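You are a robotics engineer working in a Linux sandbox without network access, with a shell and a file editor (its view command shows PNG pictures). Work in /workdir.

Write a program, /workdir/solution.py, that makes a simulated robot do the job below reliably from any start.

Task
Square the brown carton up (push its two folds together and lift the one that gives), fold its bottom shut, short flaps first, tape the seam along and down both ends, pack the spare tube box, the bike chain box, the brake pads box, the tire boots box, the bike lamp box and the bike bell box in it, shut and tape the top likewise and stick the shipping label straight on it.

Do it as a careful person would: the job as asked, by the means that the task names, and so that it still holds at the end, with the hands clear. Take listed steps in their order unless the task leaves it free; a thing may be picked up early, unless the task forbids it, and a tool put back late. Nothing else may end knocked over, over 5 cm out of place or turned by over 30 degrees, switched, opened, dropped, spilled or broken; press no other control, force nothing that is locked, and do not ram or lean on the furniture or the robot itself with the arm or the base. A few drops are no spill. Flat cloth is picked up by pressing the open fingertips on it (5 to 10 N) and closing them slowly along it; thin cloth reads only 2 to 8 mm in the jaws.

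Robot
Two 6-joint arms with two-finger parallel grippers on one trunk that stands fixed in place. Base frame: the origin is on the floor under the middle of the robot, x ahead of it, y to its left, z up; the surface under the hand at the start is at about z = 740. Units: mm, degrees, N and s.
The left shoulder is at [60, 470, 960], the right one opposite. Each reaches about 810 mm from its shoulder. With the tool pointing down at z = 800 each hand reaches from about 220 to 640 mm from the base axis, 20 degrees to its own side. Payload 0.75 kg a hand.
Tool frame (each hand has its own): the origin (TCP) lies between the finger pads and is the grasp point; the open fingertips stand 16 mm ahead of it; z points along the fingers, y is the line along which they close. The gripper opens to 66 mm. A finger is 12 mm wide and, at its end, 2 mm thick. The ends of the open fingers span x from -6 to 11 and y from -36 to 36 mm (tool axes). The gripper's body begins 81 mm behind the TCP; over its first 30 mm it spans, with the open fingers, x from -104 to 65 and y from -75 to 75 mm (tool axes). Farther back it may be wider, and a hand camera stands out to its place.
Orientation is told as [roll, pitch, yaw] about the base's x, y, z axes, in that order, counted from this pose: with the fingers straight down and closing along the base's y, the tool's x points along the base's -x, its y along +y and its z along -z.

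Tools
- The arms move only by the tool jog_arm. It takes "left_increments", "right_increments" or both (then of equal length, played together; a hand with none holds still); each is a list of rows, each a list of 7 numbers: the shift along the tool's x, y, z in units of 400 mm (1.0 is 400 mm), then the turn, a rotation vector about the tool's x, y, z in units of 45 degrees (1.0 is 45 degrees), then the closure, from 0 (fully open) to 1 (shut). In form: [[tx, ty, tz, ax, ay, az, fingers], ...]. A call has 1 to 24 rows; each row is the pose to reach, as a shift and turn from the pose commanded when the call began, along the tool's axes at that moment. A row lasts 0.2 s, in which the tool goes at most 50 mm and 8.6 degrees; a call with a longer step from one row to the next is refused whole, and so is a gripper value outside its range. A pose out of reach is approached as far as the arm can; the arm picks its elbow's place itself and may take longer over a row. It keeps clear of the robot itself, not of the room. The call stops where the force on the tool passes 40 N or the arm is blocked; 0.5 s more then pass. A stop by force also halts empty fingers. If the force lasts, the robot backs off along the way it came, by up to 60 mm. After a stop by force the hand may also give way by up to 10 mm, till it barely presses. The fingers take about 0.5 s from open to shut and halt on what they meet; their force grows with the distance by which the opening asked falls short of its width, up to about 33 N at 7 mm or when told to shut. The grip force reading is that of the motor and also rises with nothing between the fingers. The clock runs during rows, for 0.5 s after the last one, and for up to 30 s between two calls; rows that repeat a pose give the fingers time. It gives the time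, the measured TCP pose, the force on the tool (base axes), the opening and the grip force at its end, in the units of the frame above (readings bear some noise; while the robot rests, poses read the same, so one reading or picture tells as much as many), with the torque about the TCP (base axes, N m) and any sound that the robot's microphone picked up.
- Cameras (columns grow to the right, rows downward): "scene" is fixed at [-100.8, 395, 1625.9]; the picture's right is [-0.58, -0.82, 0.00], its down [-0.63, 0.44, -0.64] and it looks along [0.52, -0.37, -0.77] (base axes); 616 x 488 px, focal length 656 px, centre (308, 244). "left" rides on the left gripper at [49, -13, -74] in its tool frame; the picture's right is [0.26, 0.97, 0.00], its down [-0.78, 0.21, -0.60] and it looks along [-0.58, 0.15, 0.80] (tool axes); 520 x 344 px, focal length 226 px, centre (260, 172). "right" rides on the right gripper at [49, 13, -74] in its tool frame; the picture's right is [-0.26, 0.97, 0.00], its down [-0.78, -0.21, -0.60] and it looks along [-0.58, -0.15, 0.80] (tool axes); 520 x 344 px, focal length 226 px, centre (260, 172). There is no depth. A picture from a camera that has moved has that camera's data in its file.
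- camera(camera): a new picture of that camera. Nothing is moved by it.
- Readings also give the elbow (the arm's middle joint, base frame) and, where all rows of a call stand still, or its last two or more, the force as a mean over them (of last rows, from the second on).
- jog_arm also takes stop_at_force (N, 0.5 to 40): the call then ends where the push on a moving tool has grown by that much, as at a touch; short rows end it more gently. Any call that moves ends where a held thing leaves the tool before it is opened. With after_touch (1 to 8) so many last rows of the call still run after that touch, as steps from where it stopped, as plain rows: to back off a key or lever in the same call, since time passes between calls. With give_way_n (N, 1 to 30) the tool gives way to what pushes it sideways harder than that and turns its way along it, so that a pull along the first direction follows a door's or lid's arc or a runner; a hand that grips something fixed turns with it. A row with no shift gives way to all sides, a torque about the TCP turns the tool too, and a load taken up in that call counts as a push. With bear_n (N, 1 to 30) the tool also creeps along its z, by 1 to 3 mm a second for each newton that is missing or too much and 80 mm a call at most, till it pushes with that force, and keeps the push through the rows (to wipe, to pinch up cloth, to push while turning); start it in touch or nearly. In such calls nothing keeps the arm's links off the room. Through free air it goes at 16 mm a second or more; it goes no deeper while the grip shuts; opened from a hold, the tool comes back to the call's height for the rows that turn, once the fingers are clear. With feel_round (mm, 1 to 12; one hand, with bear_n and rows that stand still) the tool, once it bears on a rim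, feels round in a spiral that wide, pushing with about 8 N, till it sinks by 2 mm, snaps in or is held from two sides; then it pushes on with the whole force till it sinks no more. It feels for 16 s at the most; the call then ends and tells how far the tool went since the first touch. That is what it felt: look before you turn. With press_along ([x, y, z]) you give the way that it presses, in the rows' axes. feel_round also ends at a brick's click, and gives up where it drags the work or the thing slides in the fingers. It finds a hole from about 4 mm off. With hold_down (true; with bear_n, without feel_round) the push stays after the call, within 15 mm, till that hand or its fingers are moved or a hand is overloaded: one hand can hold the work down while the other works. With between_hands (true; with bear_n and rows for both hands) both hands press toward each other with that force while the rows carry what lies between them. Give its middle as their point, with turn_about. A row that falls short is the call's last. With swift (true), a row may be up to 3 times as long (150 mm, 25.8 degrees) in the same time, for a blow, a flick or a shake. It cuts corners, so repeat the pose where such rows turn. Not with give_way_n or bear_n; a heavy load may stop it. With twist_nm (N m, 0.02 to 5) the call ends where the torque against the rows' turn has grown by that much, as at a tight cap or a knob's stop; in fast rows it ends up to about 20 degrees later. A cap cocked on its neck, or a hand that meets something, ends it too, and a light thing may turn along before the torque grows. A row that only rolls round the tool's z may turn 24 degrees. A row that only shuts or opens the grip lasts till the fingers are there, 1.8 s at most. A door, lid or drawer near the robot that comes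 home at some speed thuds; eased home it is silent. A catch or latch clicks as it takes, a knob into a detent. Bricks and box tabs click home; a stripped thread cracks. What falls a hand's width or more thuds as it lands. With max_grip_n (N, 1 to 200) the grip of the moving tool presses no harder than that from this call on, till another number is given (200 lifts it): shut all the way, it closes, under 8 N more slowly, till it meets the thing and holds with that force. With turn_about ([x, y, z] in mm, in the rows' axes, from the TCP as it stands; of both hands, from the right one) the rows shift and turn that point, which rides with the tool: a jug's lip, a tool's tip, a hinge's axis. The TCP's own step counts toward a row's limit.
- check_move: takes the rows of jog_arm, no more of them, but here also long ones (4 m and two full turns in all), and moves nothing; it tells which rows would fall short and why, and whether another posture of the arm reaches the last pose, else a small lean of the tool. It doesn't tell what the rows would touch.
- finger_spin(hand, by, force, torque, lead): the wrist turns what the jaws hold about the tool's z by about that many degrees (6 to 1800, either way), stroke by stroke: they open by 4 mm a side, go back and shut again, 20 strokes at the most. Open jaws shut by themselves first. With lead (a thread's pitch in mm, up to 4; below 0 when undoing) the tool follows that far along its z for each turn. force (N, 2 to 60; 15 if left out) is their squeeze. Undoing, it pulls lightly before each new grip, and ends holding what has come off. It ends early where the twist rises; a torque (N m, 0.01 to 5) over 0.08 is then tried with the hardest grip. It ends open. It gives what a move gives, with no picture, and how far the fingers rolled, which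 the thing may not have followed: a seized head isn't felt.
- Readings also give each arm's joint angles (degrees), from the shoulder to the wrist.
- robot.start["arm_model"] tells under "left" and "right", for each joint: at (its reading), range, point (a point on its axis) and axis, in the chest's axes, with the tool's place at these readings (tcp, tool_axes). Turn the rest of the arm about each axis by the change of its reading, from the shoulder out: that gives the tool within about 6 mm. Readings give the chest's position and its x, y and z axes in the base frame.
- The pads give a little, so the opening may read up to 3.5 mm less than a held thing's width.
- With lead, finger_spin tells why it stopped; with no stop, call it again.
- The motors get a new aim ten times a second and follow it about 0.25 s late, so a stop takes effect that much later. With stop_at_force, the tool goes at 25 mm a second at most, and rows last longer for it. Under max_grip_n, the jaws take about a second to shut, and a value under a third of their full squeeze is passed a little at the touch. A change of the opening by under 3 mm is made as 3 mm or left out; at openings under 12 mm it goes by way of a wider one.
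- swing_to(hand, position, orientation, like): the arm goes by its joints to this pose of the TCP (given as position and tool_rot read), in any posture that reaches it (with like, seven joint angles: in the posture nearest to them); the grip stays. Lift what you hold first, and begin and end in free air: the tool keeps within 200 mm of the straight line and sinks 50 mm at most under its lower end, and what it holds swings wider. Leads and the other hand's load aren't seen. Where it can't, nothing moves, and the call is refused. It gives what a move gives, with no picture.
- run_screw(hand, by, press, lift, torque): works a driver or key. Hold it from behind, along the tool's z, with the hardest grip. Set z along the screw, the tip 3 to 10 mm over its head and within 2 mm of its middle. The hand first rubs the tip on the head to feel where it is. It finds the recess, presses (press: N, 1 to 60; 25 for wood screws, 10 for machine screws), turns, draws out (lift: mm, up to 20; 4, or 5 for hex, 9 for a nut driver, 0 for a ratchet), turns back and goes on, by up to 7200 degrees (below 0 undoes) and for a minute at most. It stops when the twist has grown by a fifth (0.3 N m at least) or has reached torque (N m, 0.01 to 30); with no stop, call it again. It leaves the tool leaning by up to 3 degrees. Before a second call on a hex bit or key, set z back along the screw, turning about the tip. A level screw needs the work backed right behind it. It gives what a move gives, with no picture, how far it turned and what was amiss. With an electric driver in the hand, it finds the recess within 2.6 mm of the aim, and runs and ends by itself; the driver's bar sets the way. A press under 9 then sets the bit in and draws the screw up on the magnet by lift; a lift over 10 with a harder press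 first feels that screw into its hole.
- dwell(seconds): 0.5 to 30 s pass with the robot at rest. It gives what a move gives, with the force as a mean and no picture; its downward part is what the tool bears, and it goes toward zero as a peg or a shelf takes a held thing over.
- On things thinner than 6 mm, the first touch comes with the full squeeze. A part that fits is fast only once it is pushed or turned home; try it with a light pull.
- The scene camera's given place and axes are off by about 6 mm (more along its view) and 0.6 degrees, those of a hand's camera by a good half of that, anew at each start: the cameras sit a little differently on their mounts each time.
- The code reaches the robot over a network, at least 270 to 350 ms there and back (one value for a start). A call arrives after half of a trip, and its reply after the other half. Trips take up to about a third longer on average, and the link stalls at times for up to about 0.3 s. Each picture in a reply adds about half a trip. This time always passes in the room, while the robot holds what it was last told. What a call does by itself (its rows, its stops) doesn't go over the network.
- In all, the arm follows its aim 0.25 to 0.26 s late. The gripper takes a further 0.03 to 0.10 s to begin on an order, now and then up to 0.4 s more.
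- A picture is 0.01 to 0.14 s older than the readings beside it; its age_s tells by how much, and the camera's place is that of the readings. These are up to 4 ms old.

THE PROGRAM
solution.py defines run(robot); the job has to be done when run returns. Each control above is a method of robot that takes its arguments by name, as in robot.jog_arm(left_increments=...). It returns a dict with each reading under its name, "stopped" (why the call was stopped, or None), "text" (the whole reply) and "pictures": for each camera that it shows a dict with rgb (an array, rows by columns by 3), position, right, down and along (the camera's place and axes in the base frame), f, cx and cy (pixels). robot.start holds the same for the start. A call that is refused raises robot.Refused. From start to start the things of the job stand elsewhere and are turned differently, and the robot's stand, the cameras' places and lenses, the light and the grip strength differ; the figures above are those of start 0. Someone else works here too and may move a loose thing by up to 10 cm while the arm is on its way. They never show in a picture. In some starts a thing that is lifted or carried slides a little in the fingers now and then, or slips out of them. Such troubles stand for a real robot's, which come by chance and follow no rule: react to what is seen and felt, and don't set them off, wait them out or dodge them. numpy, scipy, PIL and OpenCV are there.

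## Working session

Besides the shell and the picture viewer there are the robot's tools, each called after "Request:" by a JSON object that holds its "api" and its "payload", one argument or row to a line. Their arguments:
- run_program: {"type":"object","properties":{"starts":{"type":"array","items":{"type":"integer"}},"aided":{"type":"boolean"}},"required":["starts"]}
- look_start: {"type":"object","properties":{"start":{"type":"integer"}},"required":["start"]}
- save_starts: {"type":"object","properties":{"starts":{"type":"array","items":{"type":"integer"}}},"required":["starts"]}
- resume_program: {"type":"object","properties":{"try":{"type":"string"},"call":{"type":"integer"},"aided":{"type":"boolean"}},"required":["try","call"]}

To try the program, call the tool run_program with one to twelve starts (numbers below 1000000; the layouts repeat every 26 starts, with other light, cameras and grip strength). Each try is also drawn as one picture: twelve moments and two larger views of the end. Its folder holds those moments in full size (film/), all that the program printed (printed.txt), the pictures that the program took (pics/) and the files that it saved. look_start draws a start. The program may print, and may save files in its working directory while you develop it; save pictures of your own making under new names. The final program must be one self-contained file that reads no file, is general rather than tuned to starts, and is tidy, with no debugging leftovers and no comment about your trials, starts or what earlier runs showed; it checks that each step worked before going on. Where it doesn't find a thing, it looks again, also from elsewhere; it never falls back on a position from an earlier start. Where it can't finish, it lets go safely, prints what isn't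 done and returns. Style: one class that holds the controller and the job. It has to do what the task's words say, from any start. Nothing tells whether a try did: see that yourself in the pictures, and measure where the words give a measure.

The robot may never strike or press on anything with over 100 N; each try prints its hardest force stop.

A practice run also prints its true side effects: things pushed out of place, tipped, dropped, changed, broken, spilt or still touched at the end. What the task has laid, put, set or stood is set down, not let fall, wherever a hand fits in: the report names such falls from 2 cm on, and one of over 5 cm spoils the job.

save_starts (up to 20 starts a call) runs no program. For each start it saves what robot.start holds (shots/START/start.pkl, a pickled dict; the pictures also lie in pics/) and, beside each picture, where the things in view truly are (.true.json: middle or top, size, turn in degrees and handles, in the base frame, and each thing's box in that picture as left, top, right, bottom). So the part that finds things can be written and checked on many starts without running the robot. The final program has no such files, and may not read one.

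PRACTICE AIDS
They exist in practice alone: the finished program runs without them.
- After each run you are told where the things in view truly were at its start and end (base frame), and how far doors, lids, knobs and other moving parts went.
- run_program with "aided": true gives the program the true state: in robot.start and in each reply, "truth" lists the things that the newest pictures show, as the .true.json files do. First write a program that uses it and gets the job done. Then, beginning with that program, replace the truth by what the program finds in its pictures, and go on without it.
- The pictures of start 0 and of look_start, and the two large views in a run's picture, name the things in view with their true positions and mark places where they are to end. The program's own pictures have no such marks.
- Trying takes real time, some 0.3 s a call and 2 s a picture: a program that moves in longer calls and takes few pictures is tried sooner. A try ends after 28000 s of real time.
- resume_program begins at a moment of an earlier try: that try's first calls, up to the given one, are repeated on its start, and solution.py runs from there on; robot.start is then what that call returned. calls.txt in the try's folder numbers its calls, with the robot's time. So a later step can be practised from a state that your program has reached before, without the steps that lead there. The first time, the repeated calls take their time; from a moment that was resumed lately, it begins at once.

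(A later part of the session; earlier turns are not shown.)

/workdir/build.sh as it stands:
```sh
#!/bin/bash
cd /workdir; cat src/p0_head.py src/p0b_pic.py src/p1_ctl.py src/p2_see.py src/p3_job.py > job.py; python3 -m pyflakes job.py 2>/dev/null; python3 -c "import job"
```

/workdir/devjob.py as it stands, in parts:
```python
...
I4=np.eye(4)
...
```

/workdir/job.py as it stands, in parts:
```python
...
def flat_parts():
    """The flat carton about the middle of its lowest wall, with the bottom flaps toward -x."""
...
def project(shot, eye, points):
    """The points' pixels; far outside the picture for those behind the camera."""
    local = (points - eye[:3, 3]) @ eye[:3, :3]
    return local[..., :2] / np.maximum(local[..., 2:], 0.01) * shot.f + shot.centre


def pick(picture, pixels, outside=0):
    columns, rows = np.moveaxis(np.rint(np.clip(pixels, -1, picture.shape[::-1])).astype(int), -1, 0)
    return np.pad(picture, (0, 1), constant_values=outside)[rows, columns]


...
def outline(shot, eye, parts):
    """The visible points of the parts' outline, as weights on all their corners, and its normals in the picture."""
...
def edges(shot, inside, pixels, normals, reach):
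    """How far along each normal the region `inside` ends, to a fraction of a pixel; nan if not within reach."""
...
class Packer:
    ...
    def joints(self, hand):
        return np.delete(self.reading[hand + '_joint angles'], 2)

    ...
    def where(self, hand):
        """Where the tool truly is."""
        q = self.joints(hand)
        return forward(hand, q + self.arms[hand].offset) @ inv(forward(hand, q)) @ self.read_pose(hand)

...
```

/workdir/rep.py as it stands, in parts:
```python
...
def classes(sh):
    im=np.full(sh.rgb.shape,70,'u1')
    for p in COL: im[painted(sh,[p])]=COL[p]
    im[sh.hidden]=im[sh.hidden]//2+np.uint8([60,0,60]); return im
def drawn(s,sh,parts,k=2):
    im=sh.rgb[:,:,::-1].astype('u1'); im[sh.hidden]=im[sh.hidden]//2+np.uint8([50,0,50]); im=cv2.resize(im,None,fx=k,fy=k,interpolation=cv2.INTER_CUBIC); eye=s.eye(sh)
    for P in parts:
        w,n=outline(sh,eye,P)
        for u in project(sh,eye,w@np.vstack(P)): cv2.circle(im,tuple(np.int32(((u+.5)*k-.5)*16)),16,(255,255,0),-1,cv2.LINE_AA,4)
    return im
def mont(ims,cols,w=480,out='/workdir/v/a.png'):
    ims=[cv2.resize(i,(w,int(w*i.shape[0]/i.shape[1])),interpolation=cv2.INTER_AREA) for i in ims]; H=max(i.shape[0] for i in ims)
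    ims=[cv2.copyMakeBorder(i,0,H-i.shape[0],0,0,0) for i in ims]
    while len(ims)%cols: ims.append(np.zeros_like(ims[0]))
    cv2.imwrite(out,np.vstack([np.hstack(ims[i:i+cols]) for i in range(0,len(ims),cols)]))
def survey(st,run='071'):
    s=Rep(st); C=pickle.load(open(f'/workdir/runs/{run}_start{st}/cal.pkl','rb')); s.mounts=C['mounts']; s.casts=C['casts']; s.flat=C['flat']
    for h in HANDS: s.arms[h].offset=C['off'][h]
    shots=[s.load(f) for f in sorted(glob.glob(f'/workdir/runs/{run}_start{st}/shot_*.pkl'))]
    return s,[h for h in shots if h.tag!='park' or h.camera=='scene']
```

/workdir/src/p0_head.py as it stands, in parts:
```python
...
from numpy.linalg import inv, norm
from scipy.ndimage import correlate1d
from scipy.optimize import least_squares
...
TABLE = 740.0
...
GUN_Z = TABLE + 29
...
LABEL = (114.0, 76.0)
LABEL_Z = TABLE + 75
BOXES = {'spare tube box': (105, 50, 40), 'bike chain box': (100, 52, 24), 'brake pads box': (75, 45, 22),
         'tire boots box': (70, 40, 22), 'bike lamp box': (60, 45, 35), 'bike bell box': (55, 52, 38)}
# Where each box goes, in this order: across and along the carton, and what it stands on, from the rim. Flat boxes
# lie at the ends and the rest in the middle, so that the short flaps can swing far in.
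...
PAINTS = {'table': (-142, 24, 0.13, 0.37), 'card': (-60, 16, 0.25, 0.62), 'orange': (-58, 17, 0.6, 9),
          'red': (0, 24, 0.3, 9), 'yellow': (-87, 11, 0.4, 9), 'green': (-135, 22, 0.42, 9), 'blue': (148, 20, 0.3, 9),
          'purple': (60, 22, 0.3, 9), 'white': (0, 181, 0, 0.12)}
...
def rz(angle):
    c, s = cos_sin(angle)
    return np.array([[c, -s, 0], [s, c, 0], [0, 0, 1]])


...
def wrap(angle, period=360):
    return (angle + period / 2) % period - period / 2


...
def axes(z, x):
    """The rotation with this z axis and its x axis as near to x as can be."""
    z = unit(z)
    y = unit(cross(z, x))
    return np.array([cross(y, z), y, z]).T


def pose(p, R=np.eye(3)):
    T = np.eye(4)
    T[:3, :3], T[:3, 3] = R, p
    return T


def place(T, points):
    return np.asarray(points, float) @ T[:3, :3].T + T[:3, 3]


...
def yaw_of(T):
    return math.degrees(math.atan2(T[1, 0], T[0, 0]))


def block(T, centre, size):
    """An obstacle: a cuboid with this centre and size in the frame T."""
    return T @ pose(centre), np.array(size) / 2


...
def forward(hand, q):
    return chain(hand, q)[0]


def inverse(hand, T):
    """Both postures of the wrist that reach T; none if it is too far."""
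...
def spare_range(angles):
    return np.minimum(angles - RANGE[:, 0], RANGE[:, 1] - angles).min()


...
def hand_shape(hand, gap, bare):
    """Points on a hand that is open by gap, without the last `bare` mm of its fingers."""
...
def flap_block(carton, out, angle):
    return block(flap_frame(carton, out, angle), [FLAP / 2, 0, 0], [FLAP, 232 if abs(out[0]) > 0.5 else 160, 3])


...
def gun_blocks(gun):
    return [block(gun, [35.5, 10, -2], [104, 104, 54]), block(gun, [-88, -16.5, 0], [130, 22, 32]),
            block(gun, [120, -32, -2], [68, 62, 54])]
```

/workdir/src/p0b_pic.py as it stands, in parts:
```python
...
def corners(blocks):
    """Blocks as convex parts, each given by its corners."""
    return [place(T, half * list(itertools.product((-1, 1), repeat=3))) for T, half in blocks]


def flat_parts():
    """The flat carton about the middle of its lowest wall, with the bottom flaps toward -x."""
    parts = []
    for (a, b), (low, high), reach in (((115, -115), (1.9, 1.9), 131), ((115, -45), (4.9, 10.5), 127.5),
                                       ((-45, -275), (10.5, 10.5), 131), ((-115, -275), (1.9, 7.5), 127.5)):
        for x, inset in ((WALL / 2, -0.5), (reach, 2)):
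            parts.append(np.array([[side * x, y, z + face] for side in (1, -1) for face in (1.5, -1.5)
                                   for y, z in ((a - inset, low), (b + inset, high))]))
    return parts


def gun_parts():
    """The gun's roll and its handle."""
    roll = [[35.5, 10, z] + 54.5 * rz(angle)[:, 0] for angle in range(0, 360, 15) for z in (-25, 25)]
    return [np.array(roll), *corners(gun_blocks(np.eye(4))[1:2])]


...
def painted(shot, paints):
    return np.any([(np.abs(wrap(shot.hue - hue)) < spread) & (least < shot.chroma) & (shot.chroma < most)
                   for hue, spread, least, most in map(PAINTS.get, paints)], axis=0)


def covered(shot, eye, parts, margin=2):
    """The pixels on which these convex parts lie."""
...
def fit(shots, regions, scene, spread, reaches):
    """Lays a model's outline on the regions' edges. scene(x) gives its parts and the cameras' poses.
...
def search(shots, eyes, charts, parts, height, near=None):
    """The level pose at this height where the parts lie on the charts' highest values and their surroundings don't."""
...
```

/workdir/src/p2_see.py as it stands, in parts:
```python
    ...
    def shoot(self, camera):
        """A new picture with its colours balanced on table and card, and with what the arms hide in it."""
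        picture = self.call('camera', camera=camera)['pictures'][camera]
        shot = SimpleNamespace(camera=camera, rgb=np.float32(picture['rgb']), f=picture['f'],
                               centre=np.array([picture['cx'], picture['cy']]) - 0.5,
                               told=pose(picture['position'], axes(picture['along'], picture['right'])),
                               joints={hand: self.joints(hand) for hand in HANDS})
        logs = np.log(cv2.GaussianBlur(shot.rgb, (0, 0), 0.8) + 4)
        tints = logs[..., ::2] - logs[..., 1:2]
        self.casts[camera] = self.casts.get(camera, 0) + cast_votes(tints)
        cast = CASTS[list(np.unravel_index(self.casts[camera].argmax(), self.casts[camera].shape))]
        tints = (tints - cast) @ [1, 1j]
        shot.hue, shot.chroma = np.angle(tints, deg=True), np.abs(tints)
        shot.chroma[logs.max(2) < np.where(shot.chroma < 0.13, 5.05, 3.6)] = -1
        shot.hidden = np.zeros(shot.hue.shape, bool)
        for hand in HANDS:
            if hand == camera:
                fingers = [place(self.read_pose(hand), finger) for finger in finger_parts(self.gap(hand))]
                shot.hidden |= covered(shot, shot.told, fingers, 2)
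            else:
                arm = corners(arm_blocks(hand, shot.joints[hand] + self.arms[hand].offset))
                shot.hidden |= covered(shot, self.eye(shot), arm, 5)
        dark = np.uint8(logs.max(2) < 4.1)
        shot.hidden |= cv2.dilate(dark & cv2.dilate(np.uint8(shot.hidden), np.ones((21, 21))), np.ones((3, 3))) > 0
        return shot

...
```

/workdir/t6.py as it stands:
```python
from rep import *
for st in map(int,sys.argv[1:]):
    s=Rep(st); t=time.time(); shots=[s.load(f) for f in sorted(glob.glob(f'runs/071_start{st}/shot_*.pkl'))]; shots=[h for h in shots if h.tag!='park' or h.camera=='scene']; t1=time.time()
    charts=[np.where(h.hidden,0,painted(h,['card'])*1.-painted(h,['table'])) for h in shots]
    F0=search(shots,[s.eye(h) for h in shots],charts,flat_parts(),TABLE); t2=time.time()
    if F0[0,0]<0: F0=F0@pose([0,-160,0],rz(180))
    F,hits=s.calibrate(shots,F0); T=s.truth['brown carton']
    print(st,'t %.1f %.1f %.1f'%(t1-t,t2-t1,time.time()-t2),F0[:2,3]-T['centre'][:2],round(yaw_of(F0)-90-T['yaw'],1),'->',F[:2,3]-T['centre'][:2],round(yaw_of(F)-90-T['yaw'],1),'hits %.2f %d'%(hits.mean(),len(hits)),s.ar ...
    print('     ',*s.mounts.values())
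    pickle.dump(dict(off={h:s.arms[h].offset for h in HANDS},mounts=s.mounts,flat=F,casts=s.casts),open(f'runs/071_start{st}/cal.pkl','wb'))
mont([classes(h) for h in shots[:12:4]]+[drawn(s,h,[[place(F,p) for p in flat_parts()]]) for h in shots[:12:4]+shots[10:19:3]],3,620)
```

```bash
cd /workdir && python3 - <<'P'
s=open('src/p0b_pic.py').read()
s=s.replace("(1.9, 1.9), 131), ((115, -45), (4.9, 10.5), 127.5)","(2, 2), 131.3), ((115, -45), (6, 11.8), 127.5)").replace("(10.5, 10.5), 131), ((-115, -275), (1.9, 7.5), 127.5)","(11.8, 11.8), 131.3), ((-115, -275), (2, 8.8), 127.5)").replace("(reach, 2))","(reach, 3))")
open('src/p0b_pic.py','w').write(s)
s=open('src/p0_head.py').read()
s=s.replace("""# Where each box goes,""","""BOX_PAINTS = dict(zip(BOXES, ('blue', 'red', 'yellow', 'green', 'orange', 'purple')))
# Where each box goes,""")
open('src/p0_head.py','w').write(s)
s=open('src/p2_see.py').read()
s+='''    def locate(self, shots, parts, paints, height, near=None, mixed=False, without=()):
        """Where a level thing of this shape and colour is, and how much of its outline is seen there.

        A mixed thing has other colours as well, and is told from the table alone. Things named in `without` are
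        not looked at.
        """
        eyes = [self.eye(shot) for shot in shots]
        others = corners([b for name in without for b in self.things.get(name, [])])
        own = [painted(shot, paints) for shot in shots]
        regions = [~painted(shot, ['table']) if mixed else binary_closing(mask, iterations=2) | mask
                   for shot, mask in zip(shots, own)]
        charts = [np.where(shot.hidden | covered(shot, eye, others), 0, 1.0 * mask - ~region)
                  for shot, eye, mask, region in zip(shots, eyes, own, regions)]
        best = SimpleNamespace(pose=None, share=0)
        for _ in range(3):
            rough = search(shots, eyes, charts, parts, height, near)
            if rough is None:
                break

            def scene(x):
                return [place(rough @ pose([x[0], x[1], 0], rz(x[2])), part) for part in parts], eyes

            x, hits = fit(shots, regions, scene, [20, 20, 10], (10, 6, 4, 3))
            share = hits.sum() / (len(hits) + 10)
            if share > best.share:
                best = SimpleNamespace(pose=rough @ pose([x[0], x[1], 0], rz(x[2])), share=share)
            if share > 0.55:
                break
            charts = [np.where(covered(shot, eye, scene(x)[0]), np.minimum(chart, 0), chart)
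                      for shot, eye, chart in zip(shots, eyes, charts)]
        return best

'''
open('src/p2_see.py','w').write(s)
s=open('src/p0_head.py').read()
s=s.replace("import correlate1d","import binary_closing, correlate1d")
open('src/p0_head.py','w').write(s)
P
./build.sh; python3 t6.py 3 5 7 8 9 12 20 21 | grep hits | cut -c1-90
cat > t10.py <<'P'
from rep import *
ims=[]
for st in (3,5,7,8,9,12,20,21):
    s,shots=survey(st); T=s.truth['brown carton']; G=s.flat@inv(pose([*T['centre'][:2],740],rz(T['yaw']+90))); out=[]; t=time.time()
    s.things['flat']=[block(s.flat,[0,-80,6],[262,390,12])]
    def cmp(n,f,off=0):
        t=s.truth.get(n)
        if f.pose is None: return 'NONE'
        if not t: return '(%d %d %d) %.2f'%(*f.pose[:2,3],yaw_of(f.pose),f.share)
        E=inv(G@pose(t['centre'],rz(t['yaw']+off)))@f.pose; return '%.1f %.1f %.1f %.2f'%(*E[:2,3],wrap(yaw_of(E),180),f.share)
    R=[h for h in shots if h.camera=='right'][-2:]+shots[:1]; L=[h for h in shots if h.camera=='left'][-2:]+shots[:1]
    g=s.locate(R,gun_parts(),['red','orange'],GUN_Z); out.append(cmp('red tape gun',g)); s.things['gun']=gun_blocks(g.pose)
    lp=corners([block(I4,[0,0,0],[*LABEL,.4])]); l=s.locate(R,lp,['white'],LABEL_Z,near=pose([520,-500,0])); out.append(cmp('shipping label',l,90))
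    for n in BOXES:
        f=s.locate(L,corners([block(I4,[0,0,0],BOXES[n])]),[BOX_PAINTS[n]],TABLE+BOXES[n][2]/2,mixed=True,without=['gun','flat']); out.append(cmp(n,f))
    print(st,'%.1fs'%(time.time()-t),' | '.join(out))
    ims.append(drawn(s,R[0],[[place(g.pose,p) for p in gun_parts()]]+([[place(l.pose,p) for p in lp]] if l.share else [])))
mont(ims[:6],3,640)
P
python3 t10.py
```

```text
3 t 0.5 0.4 0.9 [0.2 5. ] -1.1 -> [-1.3 -0.9] -0.0 hits 0.80 1798 [-0.2  0.2 -0.2  0.8  0.
5 t 0.5 0.4 0.8 [ -2.7 -20.1] -0.6 -> [-4.6  4. ] 0.4 hits 0.81 1639 [ 1.1  0.4 -0.1 -4.6 
7 t 0.5 0.4 0.9 [ 13.5 -14. ] -0.4 -> [ 9.5 -0.4] -0.6 hits 0.67 1703 [-0.2 -0.1 -0.1  0.8
8 t 0.5 0.4 0.9 [ -6.6 -25. ] 2.4 -> [-3.2  4.6] 0.7 hits 0.86 1757 [-0.5  0.   0.1 -0.7  
9 t 0.5 0.4 0.9 [11.6  3.7] 5.1 -> [ 1.  -0.5] -0.2 hits 0.85 1665 [-1.1 -0.1 -0.3  2.8  0
12 t 0.5 0.4 0.9 [-5.2 -5.8] 1.3 -> [2.1 1.3] 0.2 hits 0.90 1776 [ 0.7 -0.   0.2 -2.4 -1.2
20 t 0.5 0.5 0.9 [-0.1  4.5] 1.0 -> [ 3.4 -3.5] -0.5 hits 0.84 1730 [ 0.3  0.  -0.1  0.9 -
21 t 0.5 0.5 0.9 [3.9 4.4] -0.5 -> [0.1 0.9] 0.0 hits 0.91 1821 [-1.3 -0.1 -0.1  2.6  1.4 
3 0.6s 1.2 -1.1 0.0 0.65 | -0.9 1.0 -0.3 0.62 | 1.3 -0.9 -0.6 0.60 | 0.9 -1.1 -0.4 0.70 | 0.8 0.3 0.2 0.63 | 0.8 -1.0 0.5 0.62 | 0.5 0.4 -0.6 0.79 | -0.0 1.0 -0.3 0.73
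5 0.8s 6.2 -0.9 1.0 0.57 | 7.4 2.2 0.1 0.85 | 0.8 0.3 0.4 0.61 | 2.0 0.1 0.7 0.63 | 1.1 1.1 0.7 0.54 | 2.0 0.6 -0.3 0.40 | -0.3 -0.2 -0.3 0.48 | -1.0 -0.6 0.3 0.48
7 0.6s 3.9 0.2 0.3 0.72 | 3.9 1.6 0.1 0.87 | -0.8 2.1 0.0 0.49 | 0.6 2.4 0.5 0.70 | -0.7 1.5 -0.2 0.55 | -1.3 1.4 -0.8 0.55 | -2.4 -2.5 0.3 0.68 | -0.9 -1.1 -0.0 0.74
8 0.6s -0.0 0.7 0.2 0.63 | -1.0 0.8 -0.1 0.89 | 0.8 -0.1 0.2 0.76 | 1.3 -0.7 0.4 0.72 | 0.9 0.5 -0.4 0.65 | 0.4 -0.4 -0.8 0.53 | -0.6 1.4 0.5 0.83 | -0.7 1.6 -0.7 0.64
9 0.8s 4.0 -1.4 0.2 0.75 | 3.6 0.9 0.6 0.87 | -2.8 0.2 0.1 0.58 | -1.2 1.7 0.7 0.66 | -108.5 75.1 -67.0 0.56 | -2.3 -0.8 -0.3 0.45 | -1.0 -3.7 0.4 0.51 | 1.4 -0.7 0.9 0.78
12 0.7s 1.3 -1.3 -0.2 0.81 | 0.4 -1.2 -0.0 0.91 | 1.4 -0.2 0.5 0.47 | 0.8 0.4 -0.2 0.74 | 1.4 0.2 -0.0 0.64 | 0.5 0.9 -1.2 0.50 | -0.1 1.5 -0.4 0.72 | 0.3 -0.3 -0.6 0.69
20 0.8s -0.3 -0.4 0.3 0.73 | -1.1 0.3 -0.6 0.87 | 0.7 -1.5 -0.5 0.58 | 0.9 -0.4 -0.1 0.67 | 0.9 0.2 -0.6 0.77 | 0.7 -0.6 -0.4 0.41 | -23.5 104.0 73.7 0.52 | 0.4 0.7 0.1 0.62
21 0.7s 0.8 -1.1 0.1 0.75 | -0.8 -0.8 -0.2 0.89 | -2.2 0.2 0.3 0.68 | -1.4 0.3 0.5 0.89 | -2.6 0.9 0.1 0.69 | -2.2 0.4 0.0 0.53 | -0.9 -1.3 -0.4 0.75 | 0.3 -1.5 0.3 0.68
```

View /workdir/v/a.png

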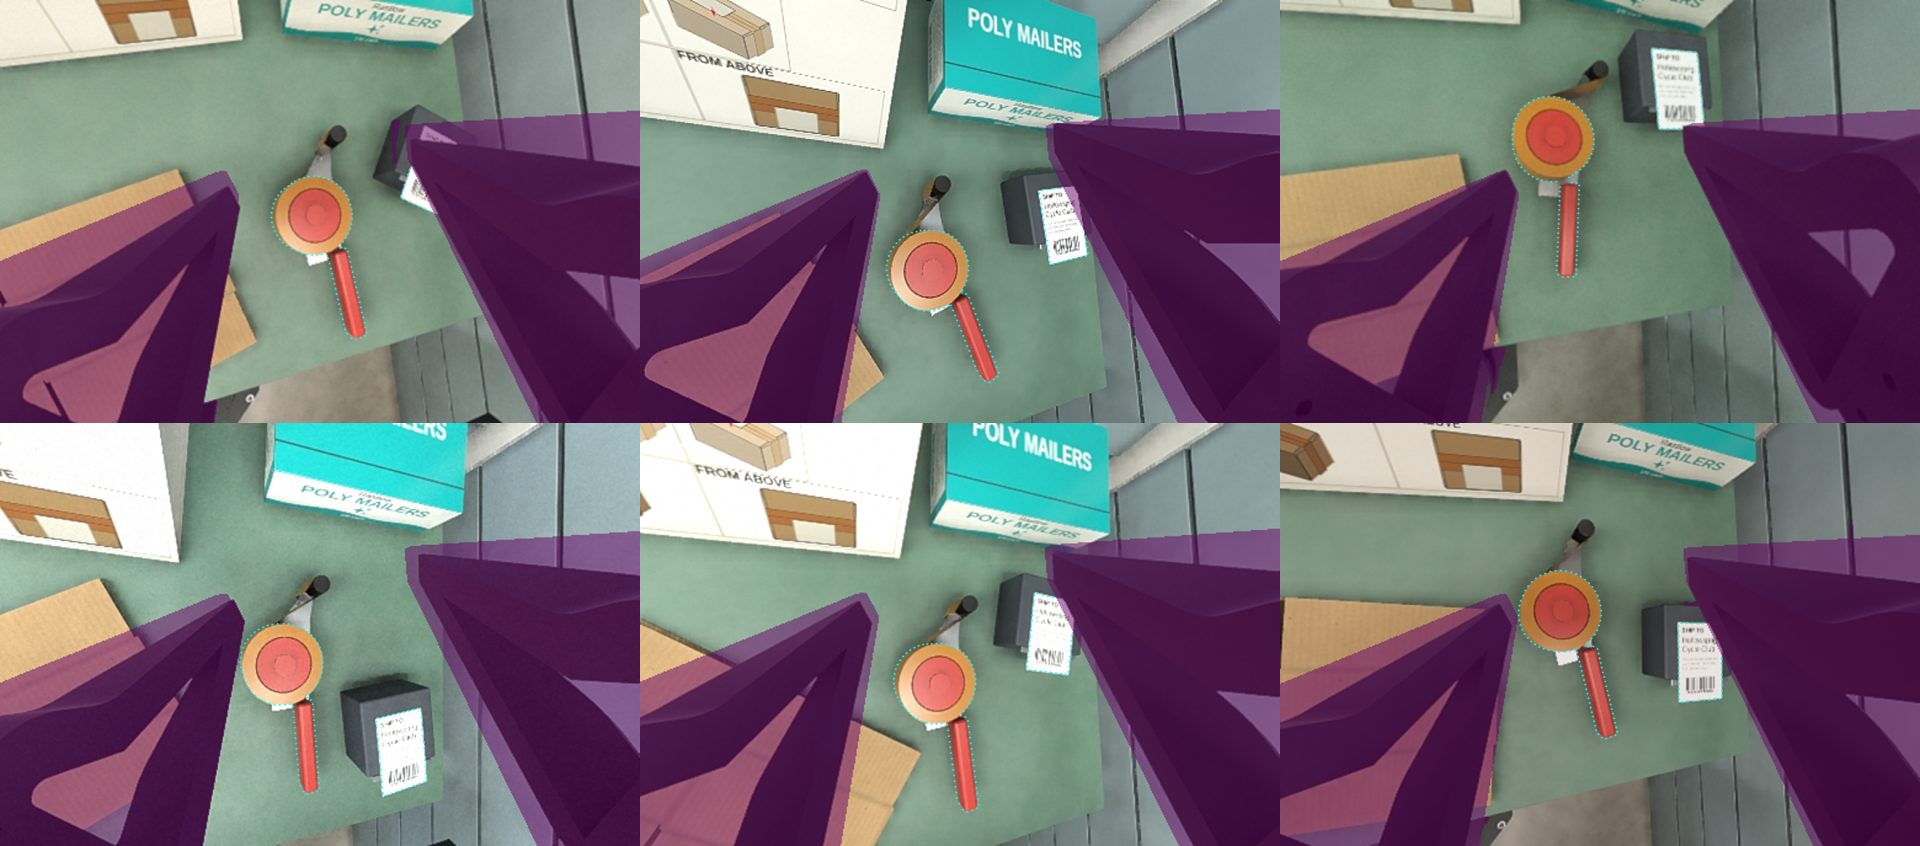

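```bash
cd /workdir && cat > t11.py <<'P'
from rep import *
ims=[];H={n:[] for n in BOXES}
for st in (3,5,7,8,9,12,20,21):
    s,shots=survey(st); T=s.truth['brown carton']; G=s.flat@inv(pose([*T['centre'][:2],740],rz(T['yaw']+90)))
    L=[h for h in shots if h.camera=='left'][-2:]+shots[:1]; PP=[]
    for n in BOXES:
        t=s.truth[n]; B=G@pose(t['centre'],rz(t['yaw'])); eyes=[s.eye(h) for h in L]
        sc=lambda x:(corners([block(B@pose([x[0],x[1],0],rz(x[2])),[0,0,0],BOXES[n])]),eyes)
        x,hits=fit(L,[~painted(h,['table']) for h in L],sc,[20,20,10],(4,3)); P=sc(x)[0]; PP.append(P)
        for h in L:
            m=covered(h,s.eye(h),P,0)&~h.hidden&(h.chroma>.45); H[n]+=list(h.hue[m])
    if st in (9,20):
        h=L[0]; im=drawn(s,h,PP,5)
        for P in PP:
            w,n=outline(h,s.eye(h),P); px=project(h,s.eye(h),w@np.vstack(P)); off=edges(h,~painted(h,['table']),px,n,3)
            for u in (px+off[:,None]*n)[~np.isnan(off)]: cv2.circle(im,tuple(np.int32((u+.5)*5)),2,(0,0,255),-1)
        ims+=[im[130*5:,170*5:340*5],cv2.resize(classes(h)[130:,170:340],None,fx=5,fy=5,interpolation=0)]
for n in H: print(n,np.percentile(H[n],[2,10,50,90,98]))
mont(ims,4,490)
P
python3 t11.py
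```

```text
spare tube box [128.1 132.2 139.5 145.6 147.5]
bike chain box [-16.2 -10.3  -5.7  -3.5  -2.6]
brake pads box [-91.7 -89.8 -84.7 -80.1 -77. ]
tire boots box [-137.6 -136.1 -134.  -132.2 -130.7]
bike lamp box [-67.9 -60.  -52.8 -45.6 -40.7]
bike bell box [58.6 59.2 60.7 63.6 66.6]
```

View /workdir/v/a.png

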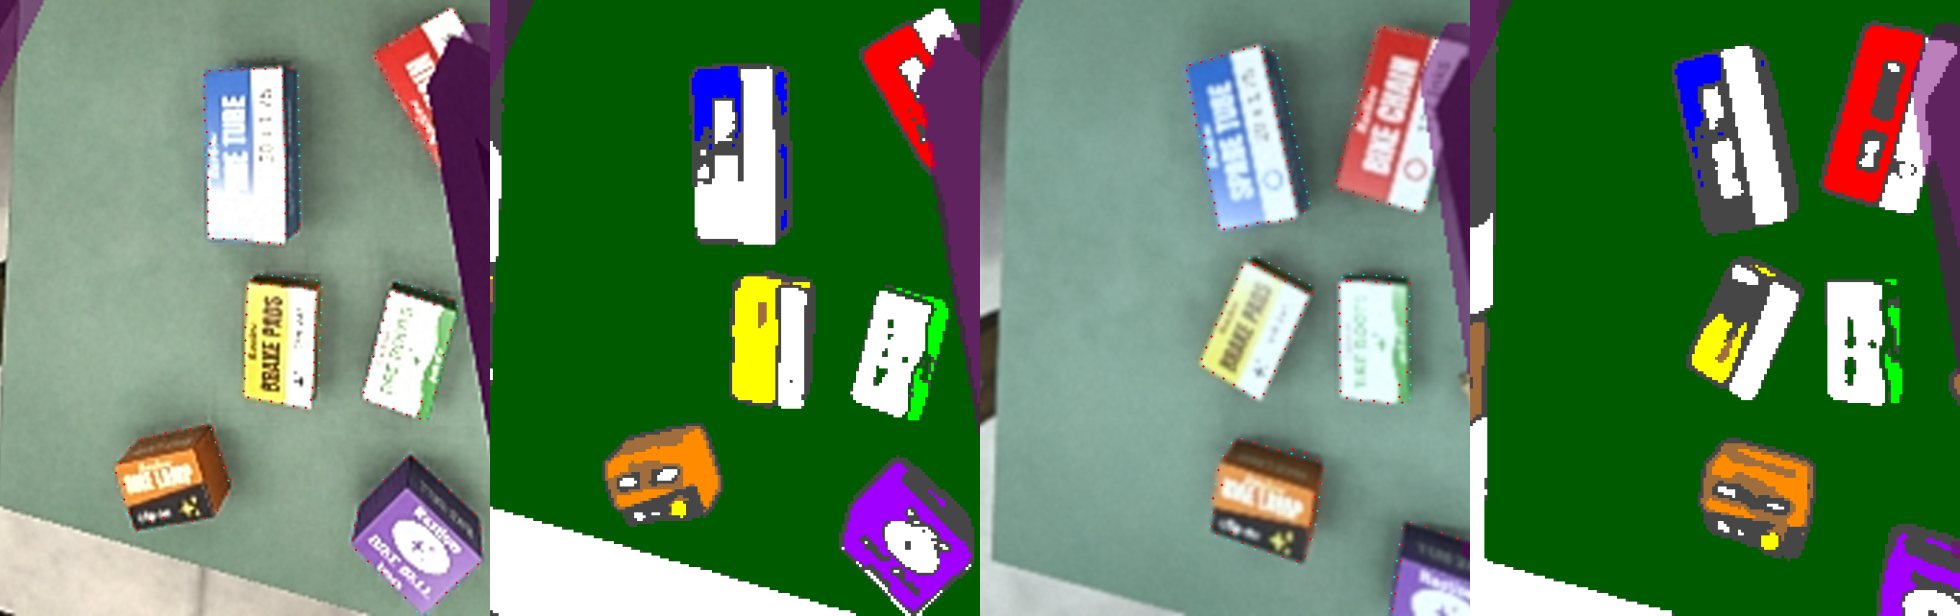

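```bash
cd /workdir && python3 - <<'P'
s=open('src/p0_head.py').read()
s=s.replace("'yellow': (-87, 11, 0.4, 9)","'yellow': (-88, 12, 0.28, 9)").replace("'blue': (148, 20, 0.3, 9)","'blue': (133, 24, 0.3, 9)").replace("'red': (0, 24,","'red': (-5, 22,")
open('src/p0_head.py','w').write(s)
s=open('src/p2_see.py').read()
s=s.replace("""        shot.hidden = np.zeros(""","""        table = painted(shot, ['table'])
        light = logs[..., 1] - np.median(np.r_[logs[table, 1], 5])
        shot.chroma[table & (light > 0.36)], shot.chroma[table & (light < -0.8)] = 0.5, -1
        shot.hidden = np.zeros(""")
s=s.replace("""        best = SimpleNamespace(pose=None, share=0)
""","""        best = SimpleNamespace(pose=None, share=0, merit=0)
""")
s=s.replace("""            if share > best.share:
                best = SimpleNamespace(pose=rough @ pose([x[0], x[1], 0], rz(x[2])), share=share)
            if share > 0.55:
                break
            charts = [np.where(covered(shot, eye, scene(x)[0]), np.minimum(chart, 0), chart)
                      for shot, eye, chart in zip(shots, eyes, charts)]
""","""            masks = [covered(shot, eye, scene(x)[0]) & (chart > 0) for shot, eye, chart in zip(shots, eyes, charts)]
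            merit = share ** 2 * sum(mask.sum() for mask in masks)
            if merit > best.merit:
                best = SimpleNamespace(pose=rough @ pose([x[0], x[1], 0], rz(x[2])), share=share, merit=merit)
            if share > 0.5:
                break
            charts = [chart - mask for chart, mask in zip(charts, masks)]
""")
open('src/p2_see.py','w').write(s)
P
./build.sh; python3 t6.py 3 5 7 8 9 12 20 21 | grep -o 'hits ....' | xargs; python3 t10.py | cut -c1-220
cat > t12.py <<'P'
from rep import *
ims=[]
for st in (3,5,7,8,9,12,20,21):
    s,shots=survey(st); G=np.stack(np.meshgrid(np.arange(1000,150,-5.),np.arange(700,-750,-5.),[740.],indexing='ij'),-1)[:,:,0]
    V=0;N=0
    for h in shots:
        px=project(h,s.eye(h),G); V=V+pick(cv2.erode(np.uint8(painted(h,['table'])&~h.hidden),np.ones((3,3))),px); N=N+pick(~h.hidden,px)*1
    im=np.dstack([N*8,np.minimum(V*60,255),N*8]).astype('u1'); im=cv2.resize(im,None,fx=2,fy=2,interpolation=0)
    for x in range(200,1000,100): cv2.line(im,(0,int((1000-x)/2.5)),(8 if x%200 else 600,int((1000-x)/2.5)),(0,0,255),1)
    for y in range(-600,700,200): cv2.line(im,(int((700-y)/2.5),0),(int((700-y)/2.5),400),(0,0,255),1)
    cv2.putText(im,str(st),(5,20),0,.7,(255,255,255),2); ims.append(im)
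mont(ims,3,580)
P
python3 t12.py
```

```text
hits 0.80 hits 0.81 hits 0.67 hits 0.86 hits 0.84 hits 0.89 hits 0.84 hits 0.90
3 0.6s 1.2 -1.1 0.1 0.65 | -0.9 1.0 -0.3 0.62 | 1.3 -0.9 -0.7 0.61 | 0.8 -1.1 -0.4 0.70 | 0.9 0.3 0.2 0.62 | 0.8 -1.0 0.7 0.60 | 0.5 0.5 -0.7 0.78 | -0.0 0.9 -0.3 0.71
5 0.6s 6.1 -0.9 1.0 0.56 | 7.4 2.2 0.1 0.85 | 0.8 0.2 0.4 0.62 | 2.0 0.1 0.7 0.64 | 1.1 1.1 0.7 0.55 | 1.7 0.9 -0.8 0.41 | -0.3 -0.2 -0.4 0.51 | -0.9 -0.1 0.5 0.54
7 0.6s 3.9 0.3 0.2 0.72 | 3.9 1.7 0.1 0.86 | -0.8 2.1 0.1 0.49 | 0.6 2.3 0.4 0.70 | -0.7 1.5 -0.2 0.55 | -1.3 1.5 -0.9 0.55 | -2.4 -2.4 0.2 0.67 | -0.9 -1.1 -0.0 0.74
8 0.7s -0.0 0.7 0.2 0.64 | -1.0 0.8 -0.1 0.89 | 0.8 -0.1 0.2 0.76 | 1.4 -0.7 0.4 0.72 | 0.9 0.5 -0.4 0.65 | 0.4 -0.1 -0.6 0.47 | -0.6 1.5 0.4 0.82 | -0.7 1.7 -0.8 0.64
9 0.7s 4.0 -1.4 0.2 0.75 | 3.6 0.9 0.6 0.86 | -2.8 0.2 0.1 0.58 | -1.2 1.7 0.7 0.66 | -3.1 -1.2 0.7 0.53 | -2.3 -0.5 -0.2 0.49 | -0.9 -3.6 0.2 0.51 | 1.4 -0.7 0.9 0.78
12 0.7s 1.3 -1.3 -0.2 0.80 | 0.4 -1.2 -0.0 0.91 | 1.4 -0.2 0.5 0.47 | 0.8 0.4 -0.2 0.74 | 1.4 0.2 -0.0 0.64 | 0.5 1.1 -1.0 0.56 | -0.1 1.5 -0.3 0.72 | 0.2 -0.3 -0.7 0.68
20 0.7s -0.3 -0.4 0.3 0.73 | -1.1 0.3 -0.6 0.87 | 0.7 -1.5 -0.5 0.59 | 0.9 -0.4 -0.1 0.67 | 0.9 0.2 -0.6 0.77 | 0.6 -0.2 -0.9 0.49 | 0.7 1.1 0.3 0.51 | 0.4 0.8 0.1 0.62
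21 0.7s 0.8 -1.1 0.1 0.75 | -0.8 -0.8 -0.2 0.89 | -2.2 0.2 0.3 0.68 | -1.4 0.3 0.5 0.89 | -2.6 0.9 0.1 0.69 | -2.2 0.5 -0.1 0.58 | -0.9 -1.3 -0.6 0.73 | 0.3 -1.5 0.3 0.68
```

View /workdir/v/a.png

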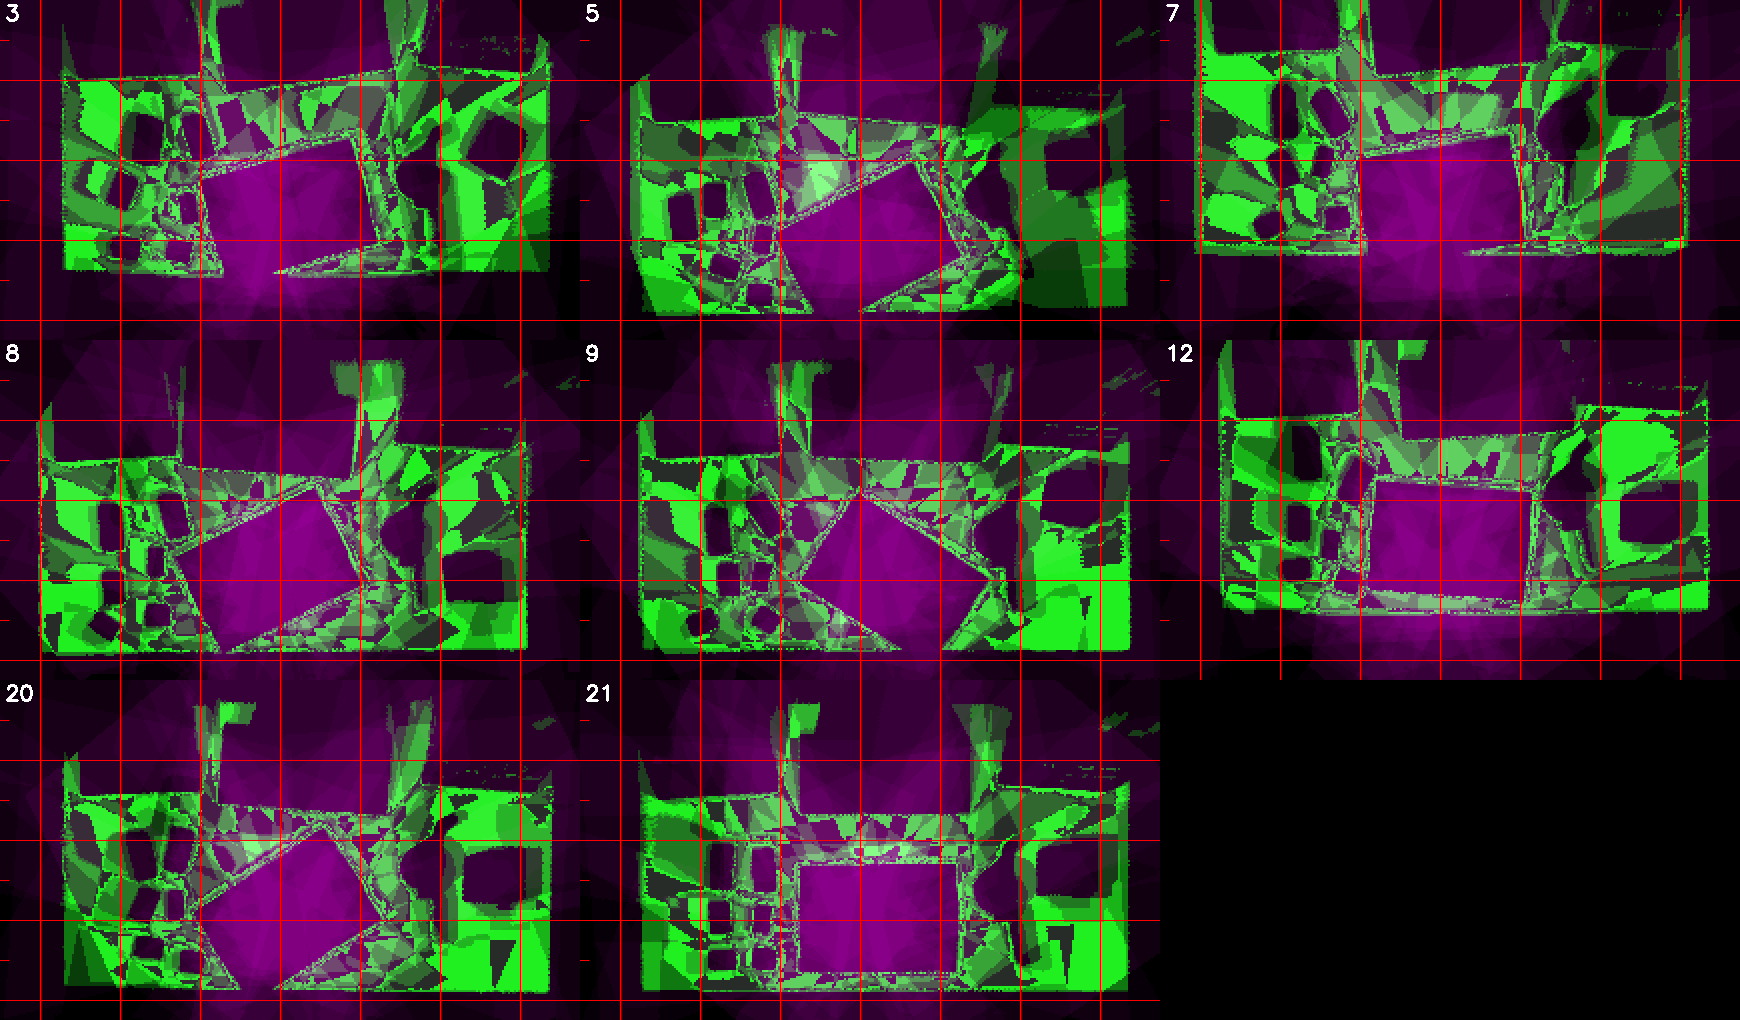

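```bash
cd /workdir && cat > s_views3.py <<'P'
from rep import *
s,shots=survey(21); SH={h:[x for x in shots if x.camera==h][0] for h in HANDS}; MO={h:inv(forward(h,SH[h].joints[h]))@SH[h].told for h in HANDS}
def parts(T,depth,sh,lg): return corners([block(T,[0,0,-depth/2],[166,236,depth])]+[flap_block(T,o,sh) for o in (Y,-Y)]+[flap_block(T,o,lg) for o in (X,-X)])
M=[]
for x in (400,460): M+=[parts(pose([x,-36,921]),181,0,0),parts(pose([x,-90,921],rz(53)),181,100,0),parts(pose([x,-25,844],rz(-55)),104,0,-46),parts(pose([x,-90,844],rz(53)),104,100,50),[place(pose([x,35,740]),p) for p in flat_parts()]]
rng=np.random.default_rng(0); C=[]
while len(C)<500:
    sight=rz(rng.uniform(-120,-50))@ry(rng.uniform(25,55))@X; R=axes(sight,X+.01*Y)@rz(rng.uniform(0,360))@axes([-rng.uniform(.3,.6),0.1,0.9],X).T
    T=pose(np.array([430,0,830])-rng.uniform(420,600)*sight-R@[49,-13,-74],R); H=place(T,hand_shape('left',66,0))
    if H[:,2].min()<930 or H[:,1].min()<280 or H[:,1].max()>560 or H[:,0].max()>570: continue
    for q in inverse('left',T):
        if spare_range(q)>14 and q[4]>25 and q[2]>30 and abs(q[3])<90:
            v=[]
            for h in HANDS:
                eye=forward(h,q)@MO[h]
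                for P in M:
                    pts=np.vstack([np.linspace(a[:,None],a,4).reshape(-1,3) for a in P]); v.append(1-pick(SH[h].hidden,project(SH[h],eye,pts),True).mean())
            C.append((np.mean(v),min(v),q.round().astype(int).tolist(),(forward('left',q)@MO['left'])[:3,3]))
for c in sorted(C,key=lambda c:-c[0])[:14]: print('%.2f %.2f'%c[:2],*c[2:])
P
python3 s_views3.py
```

```text
0.98 0.88 [-2, -41, 124, 30, 72, -118] [ 270.2  462.8 1145.6]
0.98 0.87 [-9, 2, 82, 65, 101, 72] [ 419.1  392.  1279.8]
0.98 0.88 [-9, -8, 93, 63, 93, 85] [ 397.6  388.9 1277.7]
0.98 0.88 [-12, -19, 108, 33, 87, -114] [ 336.6  503.7 1137.4]
0.98 0.92 [4, -43, 124, 19, 71, -101] [ 252.   464.6 1144. ]
0.98 0.88 [-4, 12, 66, 29, 102, -113] [ 484.   478.8 1170.9]
0.98 0.88 [-33, -53, 145, 55, 105, -38] [ 117.7  413.2 1101.8]
0.98 0.92 [-3, -49, 126, 28, 80, -96] [ 208.2  462.2 1139.6]
0.98 0.91 [18, -59, 139, 11, 61, -85] [ 197.3  448.7 1102.1]
0.98 0.89 [-11, -50, 130, 59, 95, 22] [ 141.2  363.5 1208.2]
0.98 0.88 [-1, 11, 61, 59, 96, 114] [ 488.8  349.1 1310.3]
0.98 0.92 [4, -41, 126, 25, 64, -117] [ 283.8  451.8 1139.8]
0.97 0.89 [-3, 6, 71, 60, 99, 88] [ 446.   354.9 1296.9]
0.97 0.86 [-6, -11, 99, 64, 86, 89] [ 396.1  372.3 1261.9]
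```

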